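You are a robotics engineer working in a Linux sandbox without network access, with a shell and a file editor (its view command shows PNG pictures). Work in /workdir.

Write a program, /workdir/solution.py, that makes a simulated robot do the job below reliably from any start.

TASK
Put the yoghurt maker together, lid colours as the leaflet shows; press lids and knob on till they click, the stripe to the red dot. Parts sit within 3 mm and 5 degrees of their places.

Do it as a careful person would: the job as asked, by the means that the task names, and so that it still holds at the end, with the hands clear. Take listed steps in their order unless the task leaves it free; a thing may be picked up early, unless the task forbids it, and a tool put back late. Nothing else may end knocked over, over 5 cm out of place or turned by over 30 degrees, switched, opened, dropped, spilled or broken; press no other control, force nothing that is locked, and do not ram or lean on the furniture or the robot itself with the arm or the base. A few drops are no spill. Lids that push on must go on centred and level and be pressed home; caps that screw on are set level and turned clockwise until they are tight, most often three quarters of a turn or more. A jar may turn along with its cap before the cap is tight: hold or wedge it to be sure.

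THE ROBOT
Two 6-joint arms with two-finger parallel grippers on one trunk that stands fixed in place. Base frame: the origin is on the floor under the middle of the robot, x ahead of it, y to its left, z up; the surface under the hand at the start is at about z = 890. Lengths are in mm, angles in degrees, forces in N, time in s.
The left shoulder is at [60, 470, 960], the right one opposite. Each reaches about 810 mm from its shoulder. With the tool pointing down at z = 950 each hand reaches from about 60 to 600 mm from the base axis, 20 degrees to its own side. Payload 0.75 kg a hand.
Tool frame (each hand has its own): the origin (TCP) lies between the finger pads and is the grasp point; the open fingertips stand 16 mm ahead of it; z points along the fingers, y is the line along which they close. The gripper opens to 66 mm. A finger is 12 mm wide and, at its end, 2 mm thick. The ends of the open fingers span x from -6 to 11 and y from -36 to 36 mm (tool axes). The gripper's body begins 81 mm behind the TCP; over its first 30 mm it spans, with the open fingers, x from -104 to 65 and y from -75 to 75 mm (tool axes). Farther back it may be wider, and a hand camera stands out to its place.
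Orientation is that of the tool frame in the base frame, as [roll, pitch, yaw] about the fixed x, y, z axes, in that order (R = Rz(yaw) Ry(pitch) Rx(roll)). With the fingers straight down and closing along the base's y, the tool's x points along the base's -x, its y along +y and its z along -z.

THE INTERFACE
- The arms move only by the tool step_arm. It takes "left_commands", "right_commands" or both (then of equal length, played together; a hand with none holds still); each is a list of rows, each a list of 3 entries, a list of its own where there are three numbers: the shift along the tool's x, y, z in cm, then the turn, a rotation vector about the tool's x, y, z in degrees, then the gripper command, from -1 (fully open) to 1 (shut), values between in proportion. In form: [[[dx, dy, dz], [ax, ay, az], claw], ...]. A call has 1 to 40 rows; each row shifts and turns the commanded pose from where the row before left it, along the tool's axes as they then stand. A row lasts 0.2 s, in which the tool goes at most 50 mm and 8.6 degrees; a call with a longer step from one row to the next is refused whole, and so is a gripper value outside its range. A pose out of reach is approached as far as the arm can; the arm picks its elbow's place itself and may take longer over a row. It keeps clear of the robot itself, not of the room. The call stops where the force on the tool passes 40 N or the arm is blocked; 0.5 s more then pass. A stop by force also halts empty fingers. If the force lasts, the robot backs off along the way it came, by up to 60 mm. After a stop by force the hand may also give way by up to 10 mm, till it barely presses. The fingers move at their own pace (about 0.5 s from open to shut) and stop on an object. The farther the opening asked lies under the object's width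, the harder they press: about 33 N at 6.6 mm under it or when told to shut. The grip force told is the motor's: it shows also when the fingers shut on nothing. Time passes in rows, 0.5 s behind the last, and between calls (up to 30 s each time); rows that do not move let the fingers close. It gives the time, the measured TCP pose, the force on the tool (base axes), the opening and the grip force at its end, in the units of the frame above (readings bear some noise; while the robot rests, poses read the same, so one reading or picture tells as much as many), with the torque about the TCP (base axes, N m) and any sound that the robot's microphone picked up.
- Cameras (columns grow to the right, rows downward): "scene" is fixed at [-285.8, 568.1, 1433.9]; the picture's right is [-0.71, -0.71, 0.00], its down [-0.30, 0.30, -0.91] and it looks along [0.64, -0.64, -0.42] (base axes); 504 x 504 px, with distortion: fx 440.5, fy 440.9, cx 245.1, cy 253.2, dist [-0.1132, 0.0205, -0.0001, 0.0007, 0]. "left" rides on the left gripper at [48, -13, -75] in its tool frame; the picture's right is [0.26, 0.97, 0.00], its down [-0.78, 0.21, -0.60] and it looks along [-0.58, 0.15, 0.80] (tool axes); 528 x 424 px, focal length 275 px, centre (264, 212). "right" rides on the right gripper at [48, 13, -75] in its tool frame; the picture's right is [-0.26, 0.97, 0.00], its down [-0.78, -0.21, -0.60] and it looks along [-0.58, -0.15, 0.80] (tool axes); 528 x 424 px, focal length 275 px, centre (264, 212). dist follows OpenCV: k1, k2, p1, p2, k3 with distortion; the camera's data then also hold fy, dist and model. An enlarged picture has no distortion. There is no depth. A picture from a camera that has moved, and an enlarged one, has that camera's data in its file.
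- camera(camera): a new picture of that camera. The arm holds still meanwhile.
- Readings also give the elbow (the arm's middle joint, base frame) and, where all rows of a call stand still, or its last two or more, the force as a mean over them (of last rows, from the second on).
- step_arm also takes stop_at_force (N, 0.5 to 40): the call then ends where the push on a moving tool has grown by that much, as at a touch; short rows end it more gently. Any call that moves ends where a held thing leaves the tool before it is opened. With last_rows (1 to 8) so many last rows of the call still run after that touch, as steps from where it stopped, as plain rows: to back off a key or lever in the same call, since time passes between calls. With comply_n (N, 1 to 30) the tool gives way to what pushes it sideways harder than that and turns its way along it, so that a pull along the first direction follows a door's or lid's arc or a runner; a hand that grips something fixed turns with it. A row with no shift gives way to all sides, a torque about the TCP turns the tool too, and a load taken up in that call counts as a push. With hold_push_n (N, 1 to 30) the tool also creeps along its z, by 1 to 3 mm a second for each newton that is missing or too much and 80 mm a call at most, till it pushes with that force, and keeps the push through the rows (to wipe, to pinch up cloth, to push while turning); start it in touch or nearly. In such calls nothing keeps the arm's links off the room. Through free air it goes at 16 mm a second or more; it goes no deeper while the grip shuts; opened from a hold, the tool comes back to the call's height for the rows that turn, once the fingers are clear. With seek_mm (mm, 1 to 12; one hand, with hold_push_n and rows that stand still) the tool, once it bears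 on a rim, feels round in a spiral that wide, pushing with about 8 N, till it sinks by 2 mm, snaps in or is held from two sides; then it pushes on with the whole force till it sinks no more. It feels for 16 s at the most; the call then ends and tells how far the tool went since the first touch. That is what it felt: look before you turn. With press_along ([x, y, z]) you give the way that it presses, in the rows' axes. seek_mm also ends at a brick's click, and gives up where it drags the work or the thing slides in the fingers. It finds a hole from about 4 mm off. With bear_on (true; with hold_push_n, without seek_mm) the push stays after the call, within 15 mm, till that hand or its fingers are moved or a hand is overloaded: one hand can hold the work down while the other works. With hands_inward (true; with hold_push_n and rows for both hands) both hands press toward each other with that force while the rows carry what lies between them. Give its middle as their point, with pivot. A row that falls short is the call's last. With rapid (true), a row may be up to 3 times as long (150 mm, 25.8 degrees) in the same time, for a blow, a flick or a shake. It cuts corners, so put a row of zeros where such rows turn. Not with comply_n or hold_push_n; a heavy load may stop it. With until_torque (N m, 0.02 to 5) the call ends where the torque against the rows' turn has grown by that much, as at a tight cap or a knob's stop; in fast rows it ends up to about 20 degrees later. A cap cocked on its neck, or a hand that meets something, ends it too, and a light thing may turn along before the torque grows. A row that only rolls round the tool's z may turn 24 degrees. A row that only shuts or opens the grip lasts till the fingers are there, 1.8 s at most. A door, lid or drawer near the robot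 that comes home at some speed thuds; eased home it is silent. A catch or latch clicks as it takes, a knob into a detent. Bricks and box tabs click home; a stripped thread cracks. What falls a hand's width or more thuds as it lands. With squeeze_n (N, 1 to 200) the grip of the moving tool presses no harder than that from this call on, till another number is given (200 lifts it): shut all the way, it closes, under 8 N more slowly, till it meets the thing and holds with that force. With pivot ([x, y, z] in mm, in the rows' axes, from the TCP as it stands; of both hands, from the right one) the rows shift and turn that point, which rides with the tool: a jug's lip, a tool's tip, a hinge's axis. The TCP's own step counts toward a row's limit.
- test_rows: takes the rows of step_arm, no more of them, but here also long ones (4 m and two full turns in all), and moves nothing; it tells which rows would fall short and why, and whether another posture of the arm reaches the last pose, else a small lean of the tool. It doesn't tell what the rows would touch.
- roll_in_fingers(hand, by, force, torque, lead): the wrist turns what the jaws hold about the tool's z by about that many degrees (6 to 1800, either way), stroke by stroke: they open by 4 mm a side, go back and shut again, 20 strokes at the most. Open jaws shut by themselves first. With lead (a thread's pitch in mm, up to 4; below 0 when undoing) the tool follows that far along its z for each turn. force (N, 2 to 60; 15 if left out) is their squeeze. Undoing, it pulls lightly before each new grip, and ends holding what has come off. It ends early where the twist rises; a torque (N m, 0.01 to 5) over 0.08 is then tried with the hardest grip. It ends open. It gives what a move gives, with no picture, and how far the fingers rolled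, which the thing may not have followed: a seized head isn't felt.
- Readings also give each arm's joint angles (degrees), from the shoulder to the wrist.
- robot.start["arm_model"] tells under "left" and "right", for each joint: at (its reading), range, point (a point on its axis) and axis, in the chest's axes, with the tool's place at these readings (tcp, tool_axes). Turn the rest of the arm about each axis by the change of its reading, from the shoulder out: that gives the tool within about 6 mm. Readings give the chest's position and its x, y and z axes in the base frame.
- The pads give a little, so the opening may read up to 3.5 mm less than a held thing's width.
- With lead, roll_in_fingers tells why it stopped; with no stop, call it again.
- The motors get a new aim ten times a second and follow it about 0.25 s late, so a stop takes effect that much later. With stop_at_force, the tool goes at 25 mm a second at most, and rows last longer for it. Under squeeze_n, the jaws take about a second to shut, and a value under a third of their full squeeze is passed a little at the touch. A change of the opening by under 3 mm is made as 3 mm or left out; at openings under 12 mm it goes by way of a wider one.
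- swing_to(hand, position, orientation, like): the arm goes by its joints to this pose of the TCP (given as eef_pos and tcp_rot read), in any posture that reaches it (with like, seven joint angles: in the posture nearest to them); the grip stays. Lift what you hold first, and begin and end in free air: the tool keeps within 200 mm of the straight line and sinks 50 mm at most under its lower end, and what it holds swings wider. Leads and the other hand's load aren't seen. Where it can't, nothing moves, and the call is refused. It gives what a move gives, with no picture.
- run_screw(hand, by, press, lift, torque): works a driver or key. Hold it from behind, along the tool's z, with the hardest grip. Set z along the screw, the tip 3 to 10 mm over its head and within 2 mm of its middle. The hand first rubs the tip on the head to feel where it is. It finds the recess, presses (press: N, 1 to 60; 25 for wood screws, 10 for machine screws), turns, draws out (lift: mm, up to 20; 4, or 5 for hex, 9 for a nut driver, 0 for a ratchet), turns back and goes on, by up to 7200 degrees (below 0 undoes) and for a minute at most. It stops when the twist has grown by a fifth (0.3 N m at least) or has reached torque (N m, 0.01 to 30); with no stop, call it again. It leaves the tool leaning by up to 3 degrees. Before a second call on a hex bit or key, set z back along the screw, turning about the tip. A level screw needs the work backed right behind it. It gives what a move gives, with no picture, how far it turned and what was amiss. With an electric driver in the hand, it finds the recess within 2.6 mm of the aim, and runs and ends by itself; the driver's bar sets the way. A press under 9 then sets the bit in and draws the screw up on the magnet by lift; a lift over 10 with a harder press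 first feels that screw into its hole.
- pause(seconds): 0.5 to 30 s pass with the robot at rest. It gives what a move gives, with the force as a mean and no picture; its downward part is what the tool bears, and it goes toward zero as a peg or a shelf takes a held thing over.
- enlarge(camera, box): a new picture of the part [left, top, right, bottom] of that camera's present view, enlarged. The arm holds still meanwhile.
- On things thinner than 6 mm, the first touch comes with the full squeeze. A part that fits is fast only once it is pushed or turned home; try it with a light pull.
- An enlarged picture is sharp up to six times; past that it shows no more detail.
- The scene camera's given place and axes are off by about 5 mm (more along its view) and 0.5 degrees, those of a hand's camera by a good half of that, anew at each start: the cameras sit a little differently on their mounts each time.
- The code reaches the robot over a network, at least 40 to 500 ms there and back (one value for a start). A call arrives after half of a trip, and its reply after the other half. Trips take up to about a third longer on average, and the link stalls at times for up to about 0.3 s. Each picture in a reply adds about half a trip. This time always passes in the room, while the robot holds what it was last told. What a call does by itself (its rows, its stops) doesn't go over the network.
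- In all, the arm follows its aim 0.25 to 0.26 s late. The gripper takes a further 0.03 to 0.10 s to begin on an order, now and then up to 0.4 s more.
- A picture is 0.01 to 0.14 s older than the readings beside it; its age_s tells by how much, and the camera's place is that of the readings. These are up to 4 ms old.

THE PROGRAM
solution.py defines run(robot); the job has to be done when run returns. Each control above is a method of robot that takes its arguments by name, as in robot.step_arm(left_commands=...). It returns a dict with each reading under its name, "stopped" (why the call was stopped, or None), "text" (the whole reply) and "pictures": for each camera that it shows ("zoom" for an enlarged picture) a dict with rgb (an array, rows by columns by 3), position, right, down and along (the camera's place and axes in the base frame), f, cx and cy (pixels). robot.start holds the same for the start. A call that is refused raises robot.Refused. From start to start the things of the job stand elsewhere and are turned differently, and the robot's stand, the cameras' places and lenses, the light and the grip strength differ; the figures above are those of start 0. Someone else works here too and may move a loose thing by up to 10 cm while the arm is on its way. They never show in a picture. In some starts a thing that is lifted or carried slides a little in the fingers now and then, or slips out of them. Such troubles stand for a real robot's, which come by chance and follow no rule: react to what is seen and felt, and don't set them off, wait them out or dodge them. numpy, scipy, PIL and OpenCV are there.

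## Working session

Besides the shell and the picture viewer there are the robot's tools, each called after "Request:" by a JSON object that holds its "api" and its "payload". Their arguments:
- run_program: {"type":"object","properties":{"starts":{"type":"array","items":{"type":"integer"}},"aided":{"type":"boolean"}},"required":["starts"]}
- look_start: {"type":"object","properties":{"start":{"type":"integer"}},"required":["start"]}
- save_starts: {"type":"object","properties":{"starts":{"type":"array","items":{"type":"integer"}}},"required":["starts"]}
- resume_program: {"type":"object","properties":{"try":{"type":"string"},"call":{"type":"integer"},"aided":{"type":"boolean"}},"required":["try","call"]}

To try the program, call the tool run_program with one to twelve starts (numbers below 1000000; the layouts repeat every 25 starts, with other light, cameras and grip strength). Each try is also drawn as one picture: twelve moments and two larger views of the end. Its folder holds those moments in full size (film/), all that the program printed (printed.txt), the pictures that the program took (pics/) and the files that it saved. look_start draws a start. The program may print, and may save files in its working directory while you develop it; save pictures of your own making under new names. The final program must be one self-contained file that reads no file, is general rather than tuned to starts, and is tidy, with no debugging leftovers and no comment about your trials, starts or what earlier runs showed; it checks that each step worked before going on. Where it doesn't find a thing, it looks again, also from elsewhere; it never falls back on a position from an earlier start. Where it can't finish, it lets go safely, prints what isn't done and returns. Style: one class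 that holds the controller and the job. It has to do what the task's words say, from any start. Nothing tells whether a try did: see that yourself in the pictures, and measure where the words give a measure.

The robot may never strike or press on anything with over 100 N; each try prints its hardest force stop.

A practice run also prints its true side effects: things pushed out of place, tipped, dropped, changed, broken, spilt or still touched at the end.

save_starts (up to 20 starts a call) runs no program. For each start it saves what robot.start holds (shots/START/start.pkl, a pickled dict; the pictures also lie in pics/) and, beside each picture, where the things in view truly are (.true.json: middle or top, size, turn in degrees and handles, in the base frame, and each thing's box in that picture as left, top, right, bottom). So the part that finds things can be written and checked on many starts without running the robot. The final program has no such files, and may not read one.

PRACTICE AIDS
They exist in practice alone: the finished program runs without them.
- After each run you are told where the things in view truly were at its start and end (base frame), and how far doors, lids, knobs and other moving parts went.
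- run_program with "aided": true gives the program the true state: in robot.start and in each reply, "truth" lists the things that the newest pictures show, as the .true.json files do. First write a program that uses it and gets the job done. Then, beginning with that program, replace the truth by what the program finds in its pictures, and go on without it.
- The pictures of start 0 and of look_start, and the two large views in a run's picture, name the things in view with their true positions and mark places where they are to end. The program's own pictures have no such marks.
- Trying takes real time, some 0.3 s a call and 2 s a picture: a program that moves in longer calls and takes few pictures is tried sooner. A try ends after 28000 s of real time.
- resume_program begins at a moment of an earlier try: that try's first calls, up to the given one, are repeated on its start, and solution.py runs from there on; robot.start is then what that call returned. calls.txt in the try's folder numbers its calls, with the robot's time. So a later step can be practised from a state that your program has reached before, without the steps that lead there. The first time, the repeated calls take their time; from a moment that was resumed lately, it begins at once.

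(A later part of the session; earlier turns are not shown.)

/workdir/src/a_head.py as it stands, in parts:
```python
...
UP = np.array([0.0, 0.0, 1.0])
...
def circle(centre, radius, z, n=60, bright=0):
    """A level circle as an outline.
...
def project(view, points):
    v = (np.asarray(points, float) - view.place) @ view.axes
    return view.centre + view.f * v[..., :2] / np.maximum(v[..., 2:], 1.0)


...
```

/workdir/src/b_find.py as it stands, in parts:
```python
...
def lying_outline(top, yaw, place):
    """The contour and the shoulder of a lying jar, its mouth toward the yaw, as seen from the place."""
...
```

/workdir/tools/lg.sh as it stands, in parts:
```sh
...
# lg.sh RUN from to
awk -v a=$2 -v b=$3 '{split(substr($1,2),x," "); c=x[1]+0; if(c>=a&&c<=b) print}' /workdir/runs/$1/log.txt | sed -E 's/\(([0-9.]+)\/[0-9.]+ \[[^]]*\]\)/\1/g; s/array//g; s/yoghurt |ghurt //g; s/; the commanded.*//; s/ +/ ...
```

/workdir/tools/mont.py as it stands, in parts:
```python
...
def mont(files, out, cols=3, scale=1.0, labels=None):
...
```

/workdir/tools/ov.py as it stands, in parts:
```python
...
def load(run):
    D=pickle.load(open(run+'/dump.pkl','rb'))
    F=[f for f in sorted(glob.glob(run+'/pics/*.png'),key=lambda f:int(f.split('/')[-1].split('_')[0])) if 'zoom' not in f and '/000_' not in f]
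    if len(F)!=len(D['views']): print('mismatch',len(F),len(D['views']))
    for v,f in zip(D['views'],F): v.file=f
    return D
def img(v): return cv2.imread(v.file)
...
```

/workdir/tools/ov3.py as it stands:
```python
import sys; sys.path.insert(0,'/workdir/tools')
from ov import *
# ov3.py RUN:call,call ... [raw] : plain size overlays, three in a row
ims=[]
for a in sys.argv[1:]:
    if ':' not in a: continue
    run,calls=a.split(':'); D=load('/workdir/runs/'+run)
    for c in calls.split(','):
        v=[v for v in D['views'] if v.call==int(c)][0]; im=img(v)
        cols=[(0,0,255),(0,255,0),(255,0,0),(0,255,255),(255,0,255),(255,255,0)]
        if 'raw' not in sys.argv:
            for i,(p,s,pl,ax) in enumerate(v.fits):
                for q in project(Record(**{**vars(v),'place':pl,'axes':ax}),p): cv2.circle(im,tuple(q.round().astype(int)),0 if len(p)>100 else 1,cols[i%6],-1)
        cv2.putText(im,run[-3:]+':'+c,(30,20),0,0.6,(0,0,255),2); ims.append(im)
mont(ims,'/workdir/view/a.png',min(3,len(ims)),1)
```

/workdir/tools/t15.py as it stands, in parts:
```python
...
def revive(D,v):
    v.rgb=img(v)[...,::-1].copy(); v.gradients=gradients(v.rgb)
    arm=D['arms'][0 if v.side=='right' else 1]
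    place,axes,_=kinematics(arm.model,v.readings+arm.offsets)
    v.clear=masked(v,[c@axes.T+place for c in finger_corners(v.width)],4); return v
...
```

Request:
{"api": "run_program", "payload": {"starts": [1,3], "aided": true}}

```text
start 1: the program ran to its end; ended at 575 s after 337 calls; force stops 0; side effects: ym jar4 on the floor; picture: runs/030_start1/film.png
truly, at the start (base frame, mm): yoghurt maker base middle [468.0, -20.0, 913.0], turned -88.0 degrees; yoghurt jar middle [625.0, -215.0, 928.0], turned -90.0 degrees; yoghurt jar middle [625.0, -300.0, 928.0], turned -90.0 degrees; yoghurt jar middle [625.0, -385.0, 928.0], turned -90.0 degrees; yoghurt jar middle [545.0, -215.0, 928.0], turned -90.0 degrees; yoghurt jar middle [545.0, -300.0, 928.0], turned -90.0 degrees; yoghurt jar middle [550.0, -403.0, 928.0], turned -80.0 degrees; yoghurt jar middle [465.0, -215.0, 928.0], turned -90.0 degrees; yoghurt maker cover middle [551.0, 273.0, 948.0], turned -89.0 degrees; red jar lid middle [379.0, 360.0, 900.0], turned -89.0 degrees; orange jar lid middle [385.0, -215.0, 900.0], turned -90.0 degrees; yellow jar lid middle [382.0, 180.0, 900.0], turned -89.0 degrees; green jar lid middle [385.0, -385.0, 900.0], turned -90.0 degrees; blue jar lid middle [465.0, -385.0, 900.0], turned -90.0 degrees; purple jar lid middle [359.0, 290.0, 900.0], turned 91.0 degrees; black jar lid middle [385.0, -300.0, 900.0], turned -90.0 degrees
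truly, at the end (base frame, mm): yoghurt maker base middle [423.0, -43.0, 913.0], turned -86.0 degrees; yoghurt jar middle [388.0, -9.0, 960.0], turned -54.0 degrees; yoghurt jar middle [517.0, -72.0, 960.0], turned -66.0 degrees; yoghurt jar middle [420.0, -119.0, 959.0], turned -82.0 degrees; yoghurt jar middle [447.0, 31.0, 960.0], turned -66.0 degrees; yoghurt jar middle [512.0, -1.0, 960.0], turned -38.0 degrees; yoghurt jar middle [453.0, -40.0, 960.0], turned -77.0 degrees; yoghurt maker cover middle [551.0, 273.0, 948.0], turned -89.0 degrees; red jar lid middle [379.0, 360.0, 900.0], turned -89.0 degrees; orange jar lid middle [385.0, -215.0, 900.0], turned -90.0 degrees; yellow jar lid middle [382.0, 180.0, 900.0], turned -89.0 degrees; green jar lid middle [385.0, -385.0, 900.0], turned -90.0 degrees; blue jar lid middle [465.0, -385.0, 900.0], turned -90.0 degrees; purple jar lid middle [359.0, 290.0, 900.0], turned 91.0 degrees; black jar lid middle [385.0, -300.0, 900.0], turned -90.0 degrees; timer knob middle [465.0, -300.0, 906.0], turned -90.0 degrees
jar 2: the part is not seen in the fingers
jar 6: the part is not seen in the fingers
jar 5: the part is not where it was seen
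jar 5: no jar is in sight
jar 5: no jar is in sight
jar 5: the part is not where it was seen
jar 5: no jar is in sight
jar 5: no jar is in sight
jar 5: the part is not where it was seen
jar 5: no jar is in sight
gave up on jar 5
Not fitted: 2 of the jars, 7 of the lids, the knob, the cover

start 3: the program ran to its end; ended at 781 s after 373 calls; force stops 0; side effects: none; picture: runs/030_start3/film.png
truly, at the start (base frame, mm): yoghurt maker base middle [510.0, -11.0, 913.0], turned -92.0 degrees; yoghurt jar middle [625.0, -215.0, 928.0], turned -90.0 degrees; yoghurt jar middle [625.0, -300.0, 928.0], turned -90.0 degrees; yoghurt jar middle [625.0, -385.0, 928.0], turned -90.0 degrees; yoghurt jar middle [545.0, -215.0, 928.0], turned -90.0 degrees; yoghurt jar middle [545.0, -300.0, 928.0], turned -90.0 degrees; yoghurt jar middle [545.0, -385.0, 928.0], turned -90.0 degrees; yoghurt jar middle [479.0, -219.0, 928.0], turned -92.0 degrees; yoghurt maker cover middle [555.0, 280.0, 948.0], turned -90.0 degrees; red jar lid middle [373.0, 356.0, 900.0], turned 106.0 degrees; orange jar lid middle [385.0, -215.0, 900.0], turned -90.0 degrees; yellow jar lid middle [385.0, 190.0, 900.0], turned -90.0 degrees; green jar lid middle [385.0, -409.0, 900.0], turned -21.0 degrees; blue jar lid middle [465.0, -385.0, 900.0], turned -90.0 degrees; purple jar lid middle [385.0, 280.0, 900.0], turned -90.0 degrees; black jar lid middle [385.0, -300.0, 900.0], turned -90.0 degrees
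truly, at the end (base frame, mm): yoghurt maker base middle [430.0, -34.0, 913.0], turned -86.0 degrees; yoghurt jar middle [464.0, -104.0, 960.0], turned -73.0 degrees; yoghurt jar middle [394.0, -1.0, 960.0], turned -44.0 degrees; yoghurt jar middle [524.0, -63.0, 960.0], turned -76.0 degrees; yoghurt jar middle [454.0, 40.0, 960.0], turned -57.0 degrees; yoghurt jar middle [518.0, 9.0, 960.0], turned -54.0 degrees; yoghurt jar middle [459.0, -32.0, 960.0], turned -75.0 degrees; yoghurt maker cover middle [555.0, 280.0, 948.0], turned -90.0 degrees; red jar lid middle [373.0, 356.0, 900.0], turned 106.0 degrees; orange jar lid middle [385.0, -215.0, 900.0], turned -90.0 degrees; yellow jar lid middle [385.0, 190.0, 900.0], turned -90.0 degrees; green jar lid middle [385.0, -409.0, 900.0], turned -21.0 degrees; blue jar lid middle [465.0, -385.0, 900.0], turned -90.0 degrees; purple jar lid middle [385.0, 280.0, 900.0], turned -90.0 degrees; black jar lid middle [385.0, -300.0, 900.0], turned -90.0 degrees; timer knob middle [465.0, -300.0, 906.0], turned -90.0 degrees
jar 5: dropped on purpose
jar 4: the right arm stopped: stopped in row 7 (right hand): the held thing left the tool; the commanded pose is now the measured one
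jar 4: dropped on purpose
jar 4: dropped on purpose
jar 4: no jar is in sight
jar 4: the place is beyond the reach of the right arm
jar 4: the place is beyond the reach of the right arm
jar 4: the place is beyond the reach of the right arm
jar 4: the place is beyond the reach of the right arm
gave up on jar 4
Not fitted: 1 of the jars, 7 of the lids, the knob, the cover
```

```bash
cd /workdir && grep -n "==\|!!\|NEWPLACE\|TEXT" runs/030_start1/log.txt | cut -c1-200 | head -30; 
```

```text
1:[0 0] == finding the base
13:[10 21] == drawing the base near
22:[20 35]   #NEWPLACE yoghurt maker base [449.0, -48.0, 913.0] -88.0 0
23:[22 38]   #NEWPLACE yoghurt maker base [423.0, -43.0, 913.0] -86.0 0
30:[30 47] == finding the base
31:[30 47] == reading the leaflet
32:[30 47] == jar 0
49:[64 103] == jar 1
65:[84 138] == jar 2
72:[96 159] !! SETBACK RuntimeError: the part is not seen in the fingers
73:[98 162]   #NEWPLACE yoghurt jar [250.0, -89.0, 26.0] 161.0 89
74:[98 162]   TEXT step_arm ['heard: thud, thud']
75:[99 162]   #NEWPLACE yoghurt jar [284.0, -106.0, 25.0] -26.0 90
76:[100 167]   #NEWPLACE yoghurt jar [302.0, -114.0, 25.0] -26.0 90
93:[133 221] == jar 6
100:[146 246] !! SETBACK RuntimeError: the part is not seen in the fingers
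123:[200 330] == jar 3
141:[224 366] == jar 5
144:[239 394] !! SETBACK RuntimeError: the part is not where it was seen
146:[253 412] !! SETBACK RuntimeError: no jar is in sight
148:[265 435] !! SETBACK RuntimeError: no jar is in sight
151:[280 467] !! SETBACK RuntimeError: the part is not where it was seen
153:[294 485] !! SETBACK RuntimeError: no jar is in sight
155:[306 508] !! SETBACK RuntimeError: no jar is in sight
158:[321 541] !! SETBACK RuntimeError: the part is not where it was seen
160:[335 559] !! SETBACK RuntimeError: no jar is in sight
```

View /workdir/runs/030_start1/film.png

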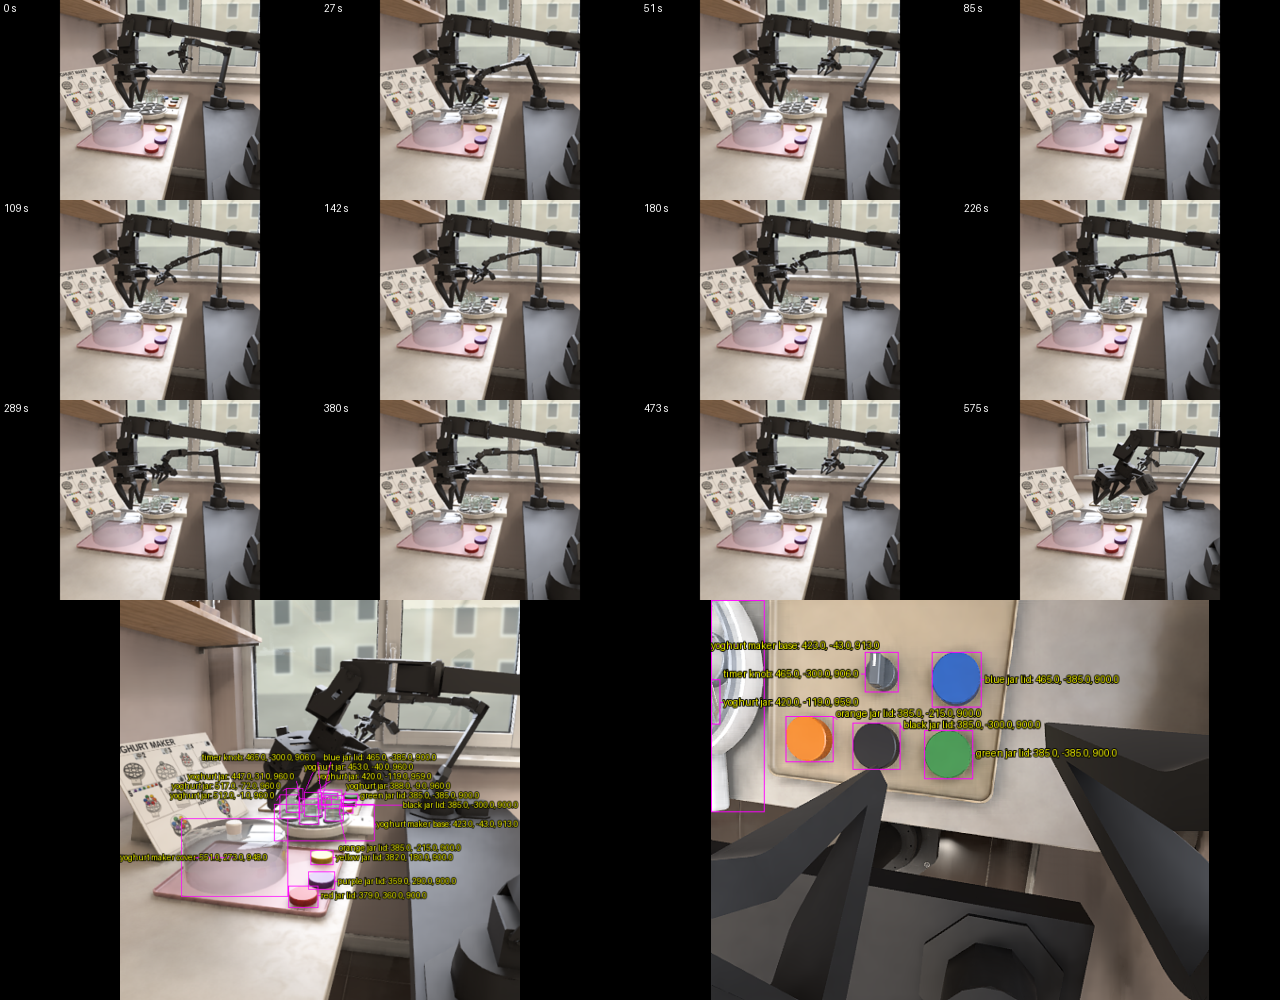

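```bash
cd /workdir && sed -n '49,75p;93,104p' runs/030_start1/log.txt | sed -E 's/array//g; s/yoghurt |ghurt //g; s/ +/ /g' | cut -c1-250; python tools/ov3.py 030_start1:72,96,146
```

```text
[64 103] == jar 1
[67 109] measure jar True [ 558.44 -400.85 962.55] d [-0.56 1.15 0.55] 0.70 0.71 0.70 0.70 TRUE jar [550.0, -403.0] yaw -80.0 tilt 0 z [894.0, 962.0]
[69 111] measure jar True [ 558.46 -400.9 962.01] d [ 0.02 -0.05 -0.54] 0.67 0.67 0.67 0.66 TRUE jar [550.0, -403.0] yaw -80.0 tilt 0 z [894.0, 962.0]
[69 111] hover [ 558.46 -400.9 938.01] calls 0 miss [ 0.05 -0.22] h 39.3 tilt 34 
[70 114] lower right none calls 1 above 0.3 miss [ 0.46 -0.1 ] F [-1.0, 0.0, 5.1]
[71 116] grip 48.8 moved [-0. 0.11 -0.21]
[75 124] load [14.6 0.86 -6.45] d [-1.08 0.86 1.52] at [ 480.74 -38.82 1083.3 ] 0.36 0.69 0.69 0.69 0.68 0.68 0.67 0.67 0.33 0.37 TRUE jar [473.0, -40.0] yaw -41.0 tilt 0 z [1018.0, 1086.0]
[75 124] base (([459.81, -40.72, 936. ]), 4.6, ([ 0., -0.])) 0.67 ('TRUE', ([452.93, -40.91]), 4.0)
[77 129] hover [519.06 0.18 933. ] calls 2 miss [ 0.2 -0.5] h 9.0 tilt 34 
[78 129] load [14.35 1. -6.7 ] d [-0.25 0.14 -0.25] at [ 519.19 -0.79 1009.98] 0.73 0.73 0.72 0.73 0.71 0.71 0.39 0.70 0.32 0.39 TRUE jar [512.0, -2.0] yaw -38.0 tilt 1 z [945.0, 1013.0]
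[80 133] lower right jar calls 2 above 1.6 miss [ 0.12 -1.17] F [1.7, 1.0, 4.8]
[80 133] land jar True calls 5
[80 133] release foot [519.18 -0.98 923.59]
[84 138] base (([460.07, -40.8 , 936. ]), 4.5, ([-0., 0.])) 0.65 ('TRUE', ([452.93, -40.91]), 4.0)
[84 138] measure jar True [519.36 -0.24 993.14] d [-0.39 -0.03 1.55] 0.73 0.74 0.74 0.73 TRUE jar [512.0, -1.0] yaw -38.0 tilt 0 z [926.0, 994.0]
[84 138] spot [62.32 35.75] -4.610368933322489
[84 138] == jar 2
[87 143] measure jar True [ 553.22 -297.64 961.56] d [ 0.22 0.36 -0.44] 0.73 0.74 0.74 0.73 TRUE jar [545.0, -300.0] yaw -90.0 tilt 0 z [894.0, 962.0]
[89 145] measure jar True [ 553.3 -297.94 961.94] d [ 0.08 -0.31 0.38] 0.74 0.73 0.73 0.73 TRUE jar [545.0, -300.0] yaw -90.0 tilt 0 z [894.0, 962.0]
[90 147] hover [ 553.3 -297.94 937.94] calls 1 miss [ 0.54 -0.71] h 38.0 tilt 34 
[91 150] lower right none calls 1 above 0.7 miss [ 1. -0.62] F [-4.6, -2.1, 1.9]
[92 151] grip 47.5 moved [ 0.1 -0. -0.1]
[96 159] load [15.27 -0. -7.63] d [0. 0. 0.] at [ 420.19 -13.59 1085.8 ] 0.24 0.22 0.19 0.17 0.18 0.18 0.22 0.60 0.22 0.61 TRUE jar [412.0, -17.0] yaw -57.0 tilt 3 z [995.0, 1067.0]
[96 159] !! SETBACK RuntimeError: the part is not seen in the fingers
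[98 162] #NEWPLACE jar [250.0, -89.0, 26.0] 161.0 89
[98 162] TEXT step_arm ['heard: thud, thud']
[99 162] #NEWPLACE jar [284.0, -106.0, 25.0] -26.0 90
[133 221] == jar 6
[136 228] measure jar True [ 633.1 -382.38 961.02] d [-1.9 0.62 -0.98] 0.69 0.69 0.69 0.69 TRUE jar [625.0, -385.0] yaw -90.0 tilt 0 z [894.0, 962.0]
[138 230] measure jar True [ 633.1 -382.79 961.27] d [ 0.01 -0.42 0.26] 0.69 0.70 0.70 0.70 TRUE jar [625.0, -385.0] yaw -90.0 tilt 0 z [894.0, 962.0]
[139 231] hover [ 633.1 -382.79 937.27] calls 1 miss [ 0.15 -0.04] h 38.8 tilt 34 
[141 236] lower right none calls 2 above 1.3 miss [ 0.8 -0.05] F [-6.4, -0.2, 1.9]
[142 238] grip 49.0 moved [ 0.09 0.21 -0. ]
[146 246] load [14.67 -0. -7.2 ] d [0. 0. 0.] at [ 483.41 -107.47 1082.88] 0.36 0.35 0.31 0.32 0.15 0.33 0.11 0.79 0.49 0.81 TRUE jar [472.0, -112.0] yaw -70.0 tilt 3 z [994.0, 1065.0]
[146 246] !! SETBACK RuntimeError: the part is not seen in the fingers
[160 265] survey right {'orange': [(393, -214, 0.87)], 'blue': [(474, -384, 0.87)], 'green': [(393, -385, 0.83)], 'black': [(393, -299, 0.83)], 'knob': [(473, -297, 0.81)], 'jar': [(633, -298, 0.51), (634, -212, 0.31)]}
[163 274] measure jar True [ 632.95 -297.78 961.65] d [-0.05 0.22 -0.35] 0.70 0.71 0.71 0.70 TRUE jar [625.0, -300.0] yaw -90.0 tilt 0 z [894.0, 962.0]
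[165 276] measure jar True [ 633.17 -297.71 961.29] d [ 0.22 0.07 -0.36] 0.67 0.67 0.67 0.66 TRUE jar [625.0, -300.0] yaw -90.0 tilt 0 z [894.0, 962.0]
[165 276] hover [ 633.17 -297.71 937.29] calls 0 miss [0.08 0.76] h 37.5 tilt 34 Traceback (most recent call last):
  File "/workdir/tools/ov3.py", line 9, in <module>
    v=[v for v in D['views'] if v.call==int(c)][0]; im=img(v)
      ~~~~~~~~~~~~~~~~~~~~~~~~~~~~~~~~~~~~~~~~~^^^
IndexError: list index out of range
```

View /workdir/view/a.png

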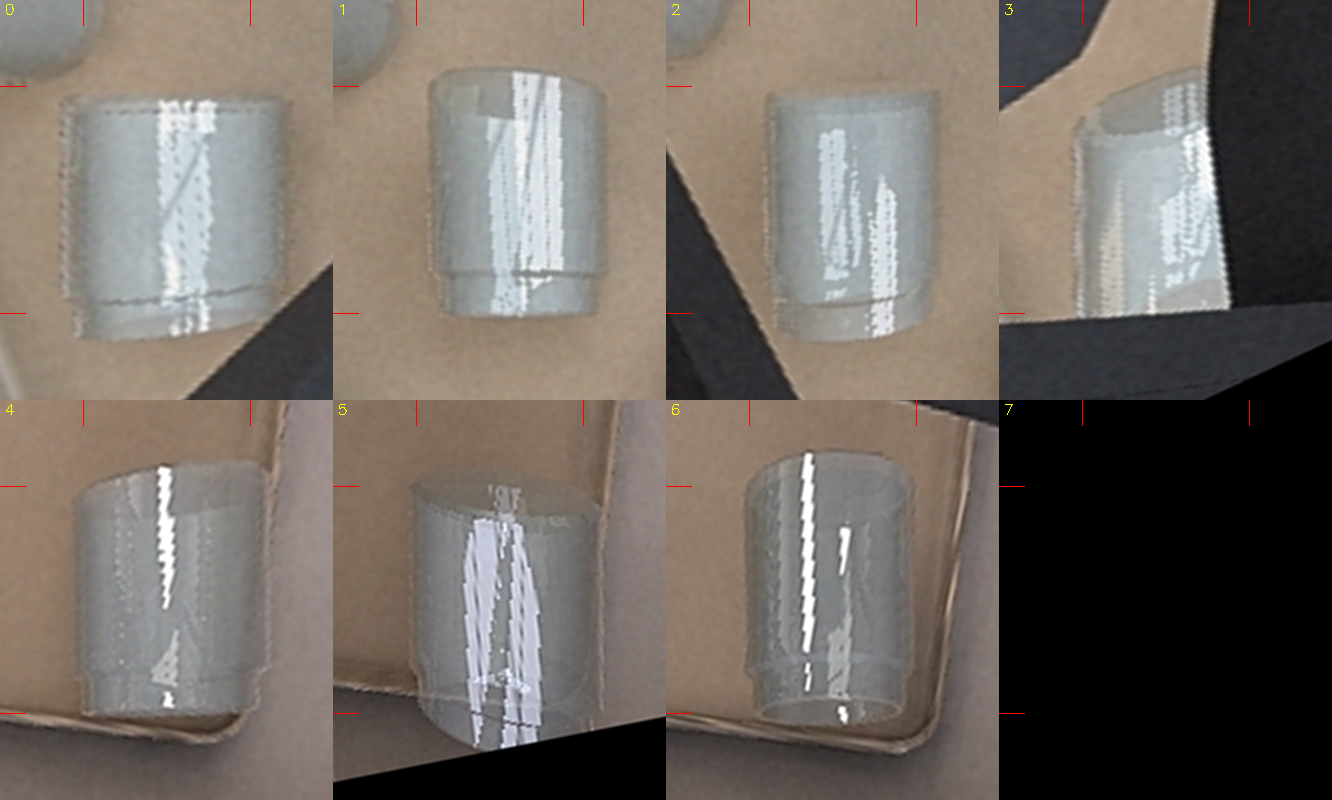

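```bash
cd /workdir && python - <<'E'
import re,glob,numpy as np
for f in sorted(glob.glob('runs/02[0-8]*/log.txt')+glob.glob('runs/030*/log.txt')):
    out=[]
    for l in open(f):
        m=re.match(r'\[(\d+) \d+\]  load \[([^]]*)\] d \[([^]]*)\].*TRUE (.*?) \[.*tilt (\d+)',l)
        if m:
            d=np.array(m[3].split(),float)
            if np.linalg.norm(d)>3.5 or int(m[5])>2: out.append('%s:%s %.0f/t%s'%(m[1],m[4][-3:],np.linalg.norm(d),m[5]))
        if 'left the tool' in l and 'TEXT' in l: out.append(l.split()[0][1:]+':OUT')
    print(f[5:-8],*out)
E
grep -n "!!\|LYING\|roomiest\|survey\|grip\|lower\|NEWPL" runs/030_start3/log.txt | sed -n '/DROP/,$p' | sed -E "s/'(red|orange|green|blue|black|yellow|purple|knob)': \[[^]]*\],? ?//g; s/yoghurt |ghurt //g; s/ +/ /g; s/^[0-9]*://" | cut -c1-200
```

```text
020_start0
020_start1 138:OUT 248:OUT 380:jar 9/t3
020_start2 146:jar 4/t0 191:jar 4/t0 212:jar 4/t0
020_start3 366:OUT
021_start1
022_start1
023_start1
024_start1
025_start1
026_start0 208:OUT
026_start1
026_start2 150:jar 4/t0 174:jar 4/t1 197:jar 4/t0
026_start3
026_start4
026_start5 220:jar 7/t0
027_start0
027_start10 638:ver 5/t1
027_start11 227:jar 8/t1 243:jar 1/t3
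027_start12 197:OUT 259:jar 6/t1 306:jar 1/t4 340:jar 2/t4 365:jar 2/t4 401:jar 1/t4 446:jar 2/t4 481:jar 1/t3 496:jar 2/t4
027_start6 130:jar 4/t0 180:jar 4/t1 202:jar 4/t0 228:jar 4/t0
027_start7 188:jar 4/t0 213:jar 4/t0 240:jar 5/t1 246:jar 4/t1 252:jar 4/t1 304:jar 3/t4 349:jar 3/t4 358:jar 2/t7 365:jar 0/t7 375:jar 0/t9 383:jar 0/t13 386:jar 6/t13 395:jar 0/t13 398:jar 2/t14 401:jar 0/t13 404:jar 1/t14 413:jar 0/t13 416:jar 0/t14 418:jar 0/t14
027_start8 226:jar 5/t1
027_start9 134:jar 8/t1 183:OUT 285:jar 7/t0
028_start0
028_start12 292:lid 2/t3 296:lid 1/t4 302:lid 0/t4
028_start7 127:jar 5/t0 535:nob 2/t3 540:nob 2/t3 546:nob 2/t3
028_start8
030_start1 96:jar 0/t3 146:jar 0/t3
030_start3 100:jar 9/t2 129:jar 4/t0 150:jar 5/t0 201:jar 5/t0 242:OUT
[170 304] !! DROP [ 615.92 -357.88 934. ] mouth 164
[172 314] #NEWPLACE jar [621.0, -363.0, 943.0] 63.0 64
[173 316] #NEWPLACE jar [620.0, -363.0, 931.0] 62.0 63
[173 316] lower right jar calls 1 above 1.7 miss [ 0.15 -1.3 ] F [-6.7, -2.5, 4.1]
[174 318] #NEWPLACE jar [609.0, -361.0, 919.0] 76.0 90
[175 320] !! SETBACK RuntimeError: dropped on purpose
[189 345] survey right {'jar': [(618, -209, 0.4), (605, -357, 0.57, 'L')]}
[196 363] lower right none calls 1 above -0.4 miss [ 0.7 -0.15] F [-12.6, -4.0, -0.6]
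[197 365] grip 48.4 moved [ 0.27 -0.4 0.18]
[206 381] lower right jar calls 2 above 2.0 miss [ 0.67 -0.32] F [-4.4, -3.5, 3.2]
[213 392] measure jar LYING 165 True [ 603.48 -356.09 942.03] d [-1.52 0.91 -1.97] 0.29 0.29 0.30 0.30 0.26 0.19 0.26 0.20 TRUE jar [609.0, -361.0] yaw 76.0 tilt 90 z [885.0, 953.0]
[215 394] measure jar LYING 165 True [ 603.89 -356.05 941.58] d [ 0.41 0.04 -0.45] 0.28 0.28 0.29 0.29 0.25 0.19 0.25 0.19 TRUE jar [609.0, -361.0] yaw 76.0 tilt 90 z [885.0, 953.0]
[215 394] roomiest tried 1 up [-0.71 0. -0.71] az-radial 153
[221 413] lower right none calls 2 above 0.6 miss [0.9 0.51] F [-4.5, -3.4, 4.0]
[222 415] grip 48.0 moved [ 0.06 -0.15 -0.22]
[228 434] lower right jar calls 1 above 5.0 miss [ 2.03 -1.47] F [-6.5, -2.9, 4.7]
[239 452] lower right none calls 1 above 0.5 miss [ 0.23 -0.68] F [-7.5, -3.0, 1.2]
[240 454] grip 48.2 moved [-0. 0.42 0.01]
[242 458] #NEWPLACE jar [549.0, -366.0, 919.0] -175.0 90
[242 458] !! SETBACK RuntimeError: the right arm stopped: stopped in row 7 (right hand): the held thing left the tool; the commanded pose is now the measured one
[257 480] survey right {'jar': [(542, -361, 0.64, 'L')]}
[260 489] measure jar LYING 276 True [ 545.28 -361.84 942.17] d [ 3.28 -0.84 -1.83] 0.29 0.28 0.29 0.29 0.32 0.32 0.32 0.32 TRUE jar [549.0, -366.0] yaw -175.0 tilt 90 z [890.0, 948.0]
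[262 491] measure jar LYING 276 True [ 545.14 -361.74 942.28] d [-0.14 0.1 0.11] 0.30 0.30 0.28 0.30 0.31 0.31 0.31 0.31 TRUE jar [549.0, -366.0] yaw -175.0 tilt 90 z [890.0, 948.0]
[262 491] roomiest tried 1 up [-0.71 0. -0.71] az-radial -96
[268 513] lower right none calls 1 above -1.7 miss [ 0.73 -1.67] F [-11.7, 0.0, 1.9]
[269 515] grip 48.4 moved [ 0.2 0.2 -0.2]
[275 537] #NEWPLACE jar [534.0, -311.0, 928.0] 20.0 1
[275 537] lower right jar calls 1 above 4.3 miss [ 0.93 -0.17] F [-9.8, -3.0, 6.1]
[285 553] lower right none calls 2 above 0.8 miss [-0.48 0.12] F [-9.3, -2.5, 1.1]
[286 555] grip 48.9 moved [ 0.1 -0.08 -0.06]
[288 560] !! DROP [ 594.56 -231.49 934. ] mouth -93
[292 576] #NEWPLACE jar [601.0, -236.0, 931.0] -110.0 63
[292 576] lower right jar calls 1 above 1.9 miss [ 0.94 -0.64] F [-12.9, -3.6, 0.2]
[293 578] #NEWPLACE jar [606.0, -249.0, 919.0] 178.0 90
[294 580] !! SETBACK RuntimeError: dropped on purpose
[308 608] survey right {'jar': [(600, -244, 0.63, 'L')]}
[311 618] measure jar LYING 268 True [ 600.44 -244.68 942.13] d [ 0.44 -0.68 -1.87] 0.24 0.25 0.25 0.25 0.31 0.31 0.31 0.31 TRUE jar [606.0, -249.0] yaw 178.0 tilt 90 z [887.0, 951.0]
[313 620] measure jar LYING 268 True [ 600.67 -244.64 942.19] d [0.23 0.04 0.06] 0.24 0.24 0.23 0.24 0.30 0.30 0.30 0.30 TRUE jar [606.0, -249.0] yaw 178.0 tilt 90 z [887.0, 951.0]
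[313 620] roomiest tried 1 up [-0.71 0. -0.71] az-radial -115
[319 642] lower right none calls 1 above -0.2 miss [ 0.92 -0.67] F [-0.4, -0.2, 4.8]
[320 644] grip 48.6 moved [ 0.13 0.1 -0.37]
[326 666] #NEWPLACE jar [527.0, -317.0, 928.0] 10.0 1
[326 666] lower right jar calls 1 above 3.5 miss [ 0.69 -0.73] F [-13.3, -2.0, 2.8]
[336 683] lower right none calls 2 above 0.7 miss [-0.06 -0.16] F [-4.9, -0.1, 1.9]
[337 684] grip 48.9 moved [ 0.1 -0. -0.1]
[339 689] !! DROP [ 725.39 -290.49 932. ] mouth -117
[343 706] #NEWPLACE jar [731.0, -296.0, 927.0] -100.0 63
[343 706] lower right jar calls 1 above -0.2 miss [-0.73 0.48] F [-6.7, -0.5, 3.3]
[344 707] #NEWPLACE jar [818.0, -354.0, 915.0] -26.0 90
[345 710] #NEWPLACE jar [861.0, -375.0, 915.0] -26.0 90
[345 710] !! SETBACK RuntimeError: dropped on purpose
[359 738] survey right {'jar': []}
[359 738] !! SETBACK RuntimeError: no jar is in sight
[371 763] survey right {'jar': [(854, -369, 0.44, 'L')]}
[371 763] !! SETBACK RuntimeError: the place is beyond the reach of the right arm
[371 763] !! SETBACK RuntimeError: the place is beyond the reach of the right arm
[371 763] !! SETBACK RuntimeError: the place is beyond the reach of the right arm
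[371 763] !! SETBACK RuntimeError: the place is beyond the reach of the right arm
```

```bash
cd /workdir && cat > /tmp/cu.py <<'E'
import sys; sys.path.insert(0,'/workdir/tools')
from t15 import *
D=load('/workdir/runs/030_start3'); ims=[]; ims2=[]
for c,top,y in ((215,(603.9,-356,941.6),165),(262,(545.1,-361.7,942.3),276),(313,(600.7,-244.6,942.2),268)):
    v=revive(D,[v for v in D['views'] if v.call==c][0]); top=np.array(top)
    u=project(v,top-25*UP).round().astype(int); S=3
    o=lying_outline(top,y,v.place)
    crop=lambda im:cv2.resize(im[u[1]-85:u[1]+85,u[0]-85:u[0]+85],None,fx=S,fy=S,interpolation=cv2.INTER_CUBIC)
    im=crop(img(v))
    for q in project(v,o[:,:3]): cv2.circle(im,tuple(((q-u+85+0.5)*S-0.5).round().astype(int)),0,(0,0,255),-1)
    L=np.log(v.rgb.astype(np.float32)+12); t=cv2.GaussianBlur(L[...,1]+L[...,2]-2*L[...,0],(0,0),0.7)/2
    t=np.clip((t+0.35)/0.45*255,0,255).astype(np.uint8)
    ims.append(im); ims2.append(cv2.cvtColor(crop(t),cv2.COLOR_GRAY2BGR))
mont(ims+ims2,'/workdir/view/a.png',3,1)
E
python /tmp/cu.py
```

```text
(no output)
```

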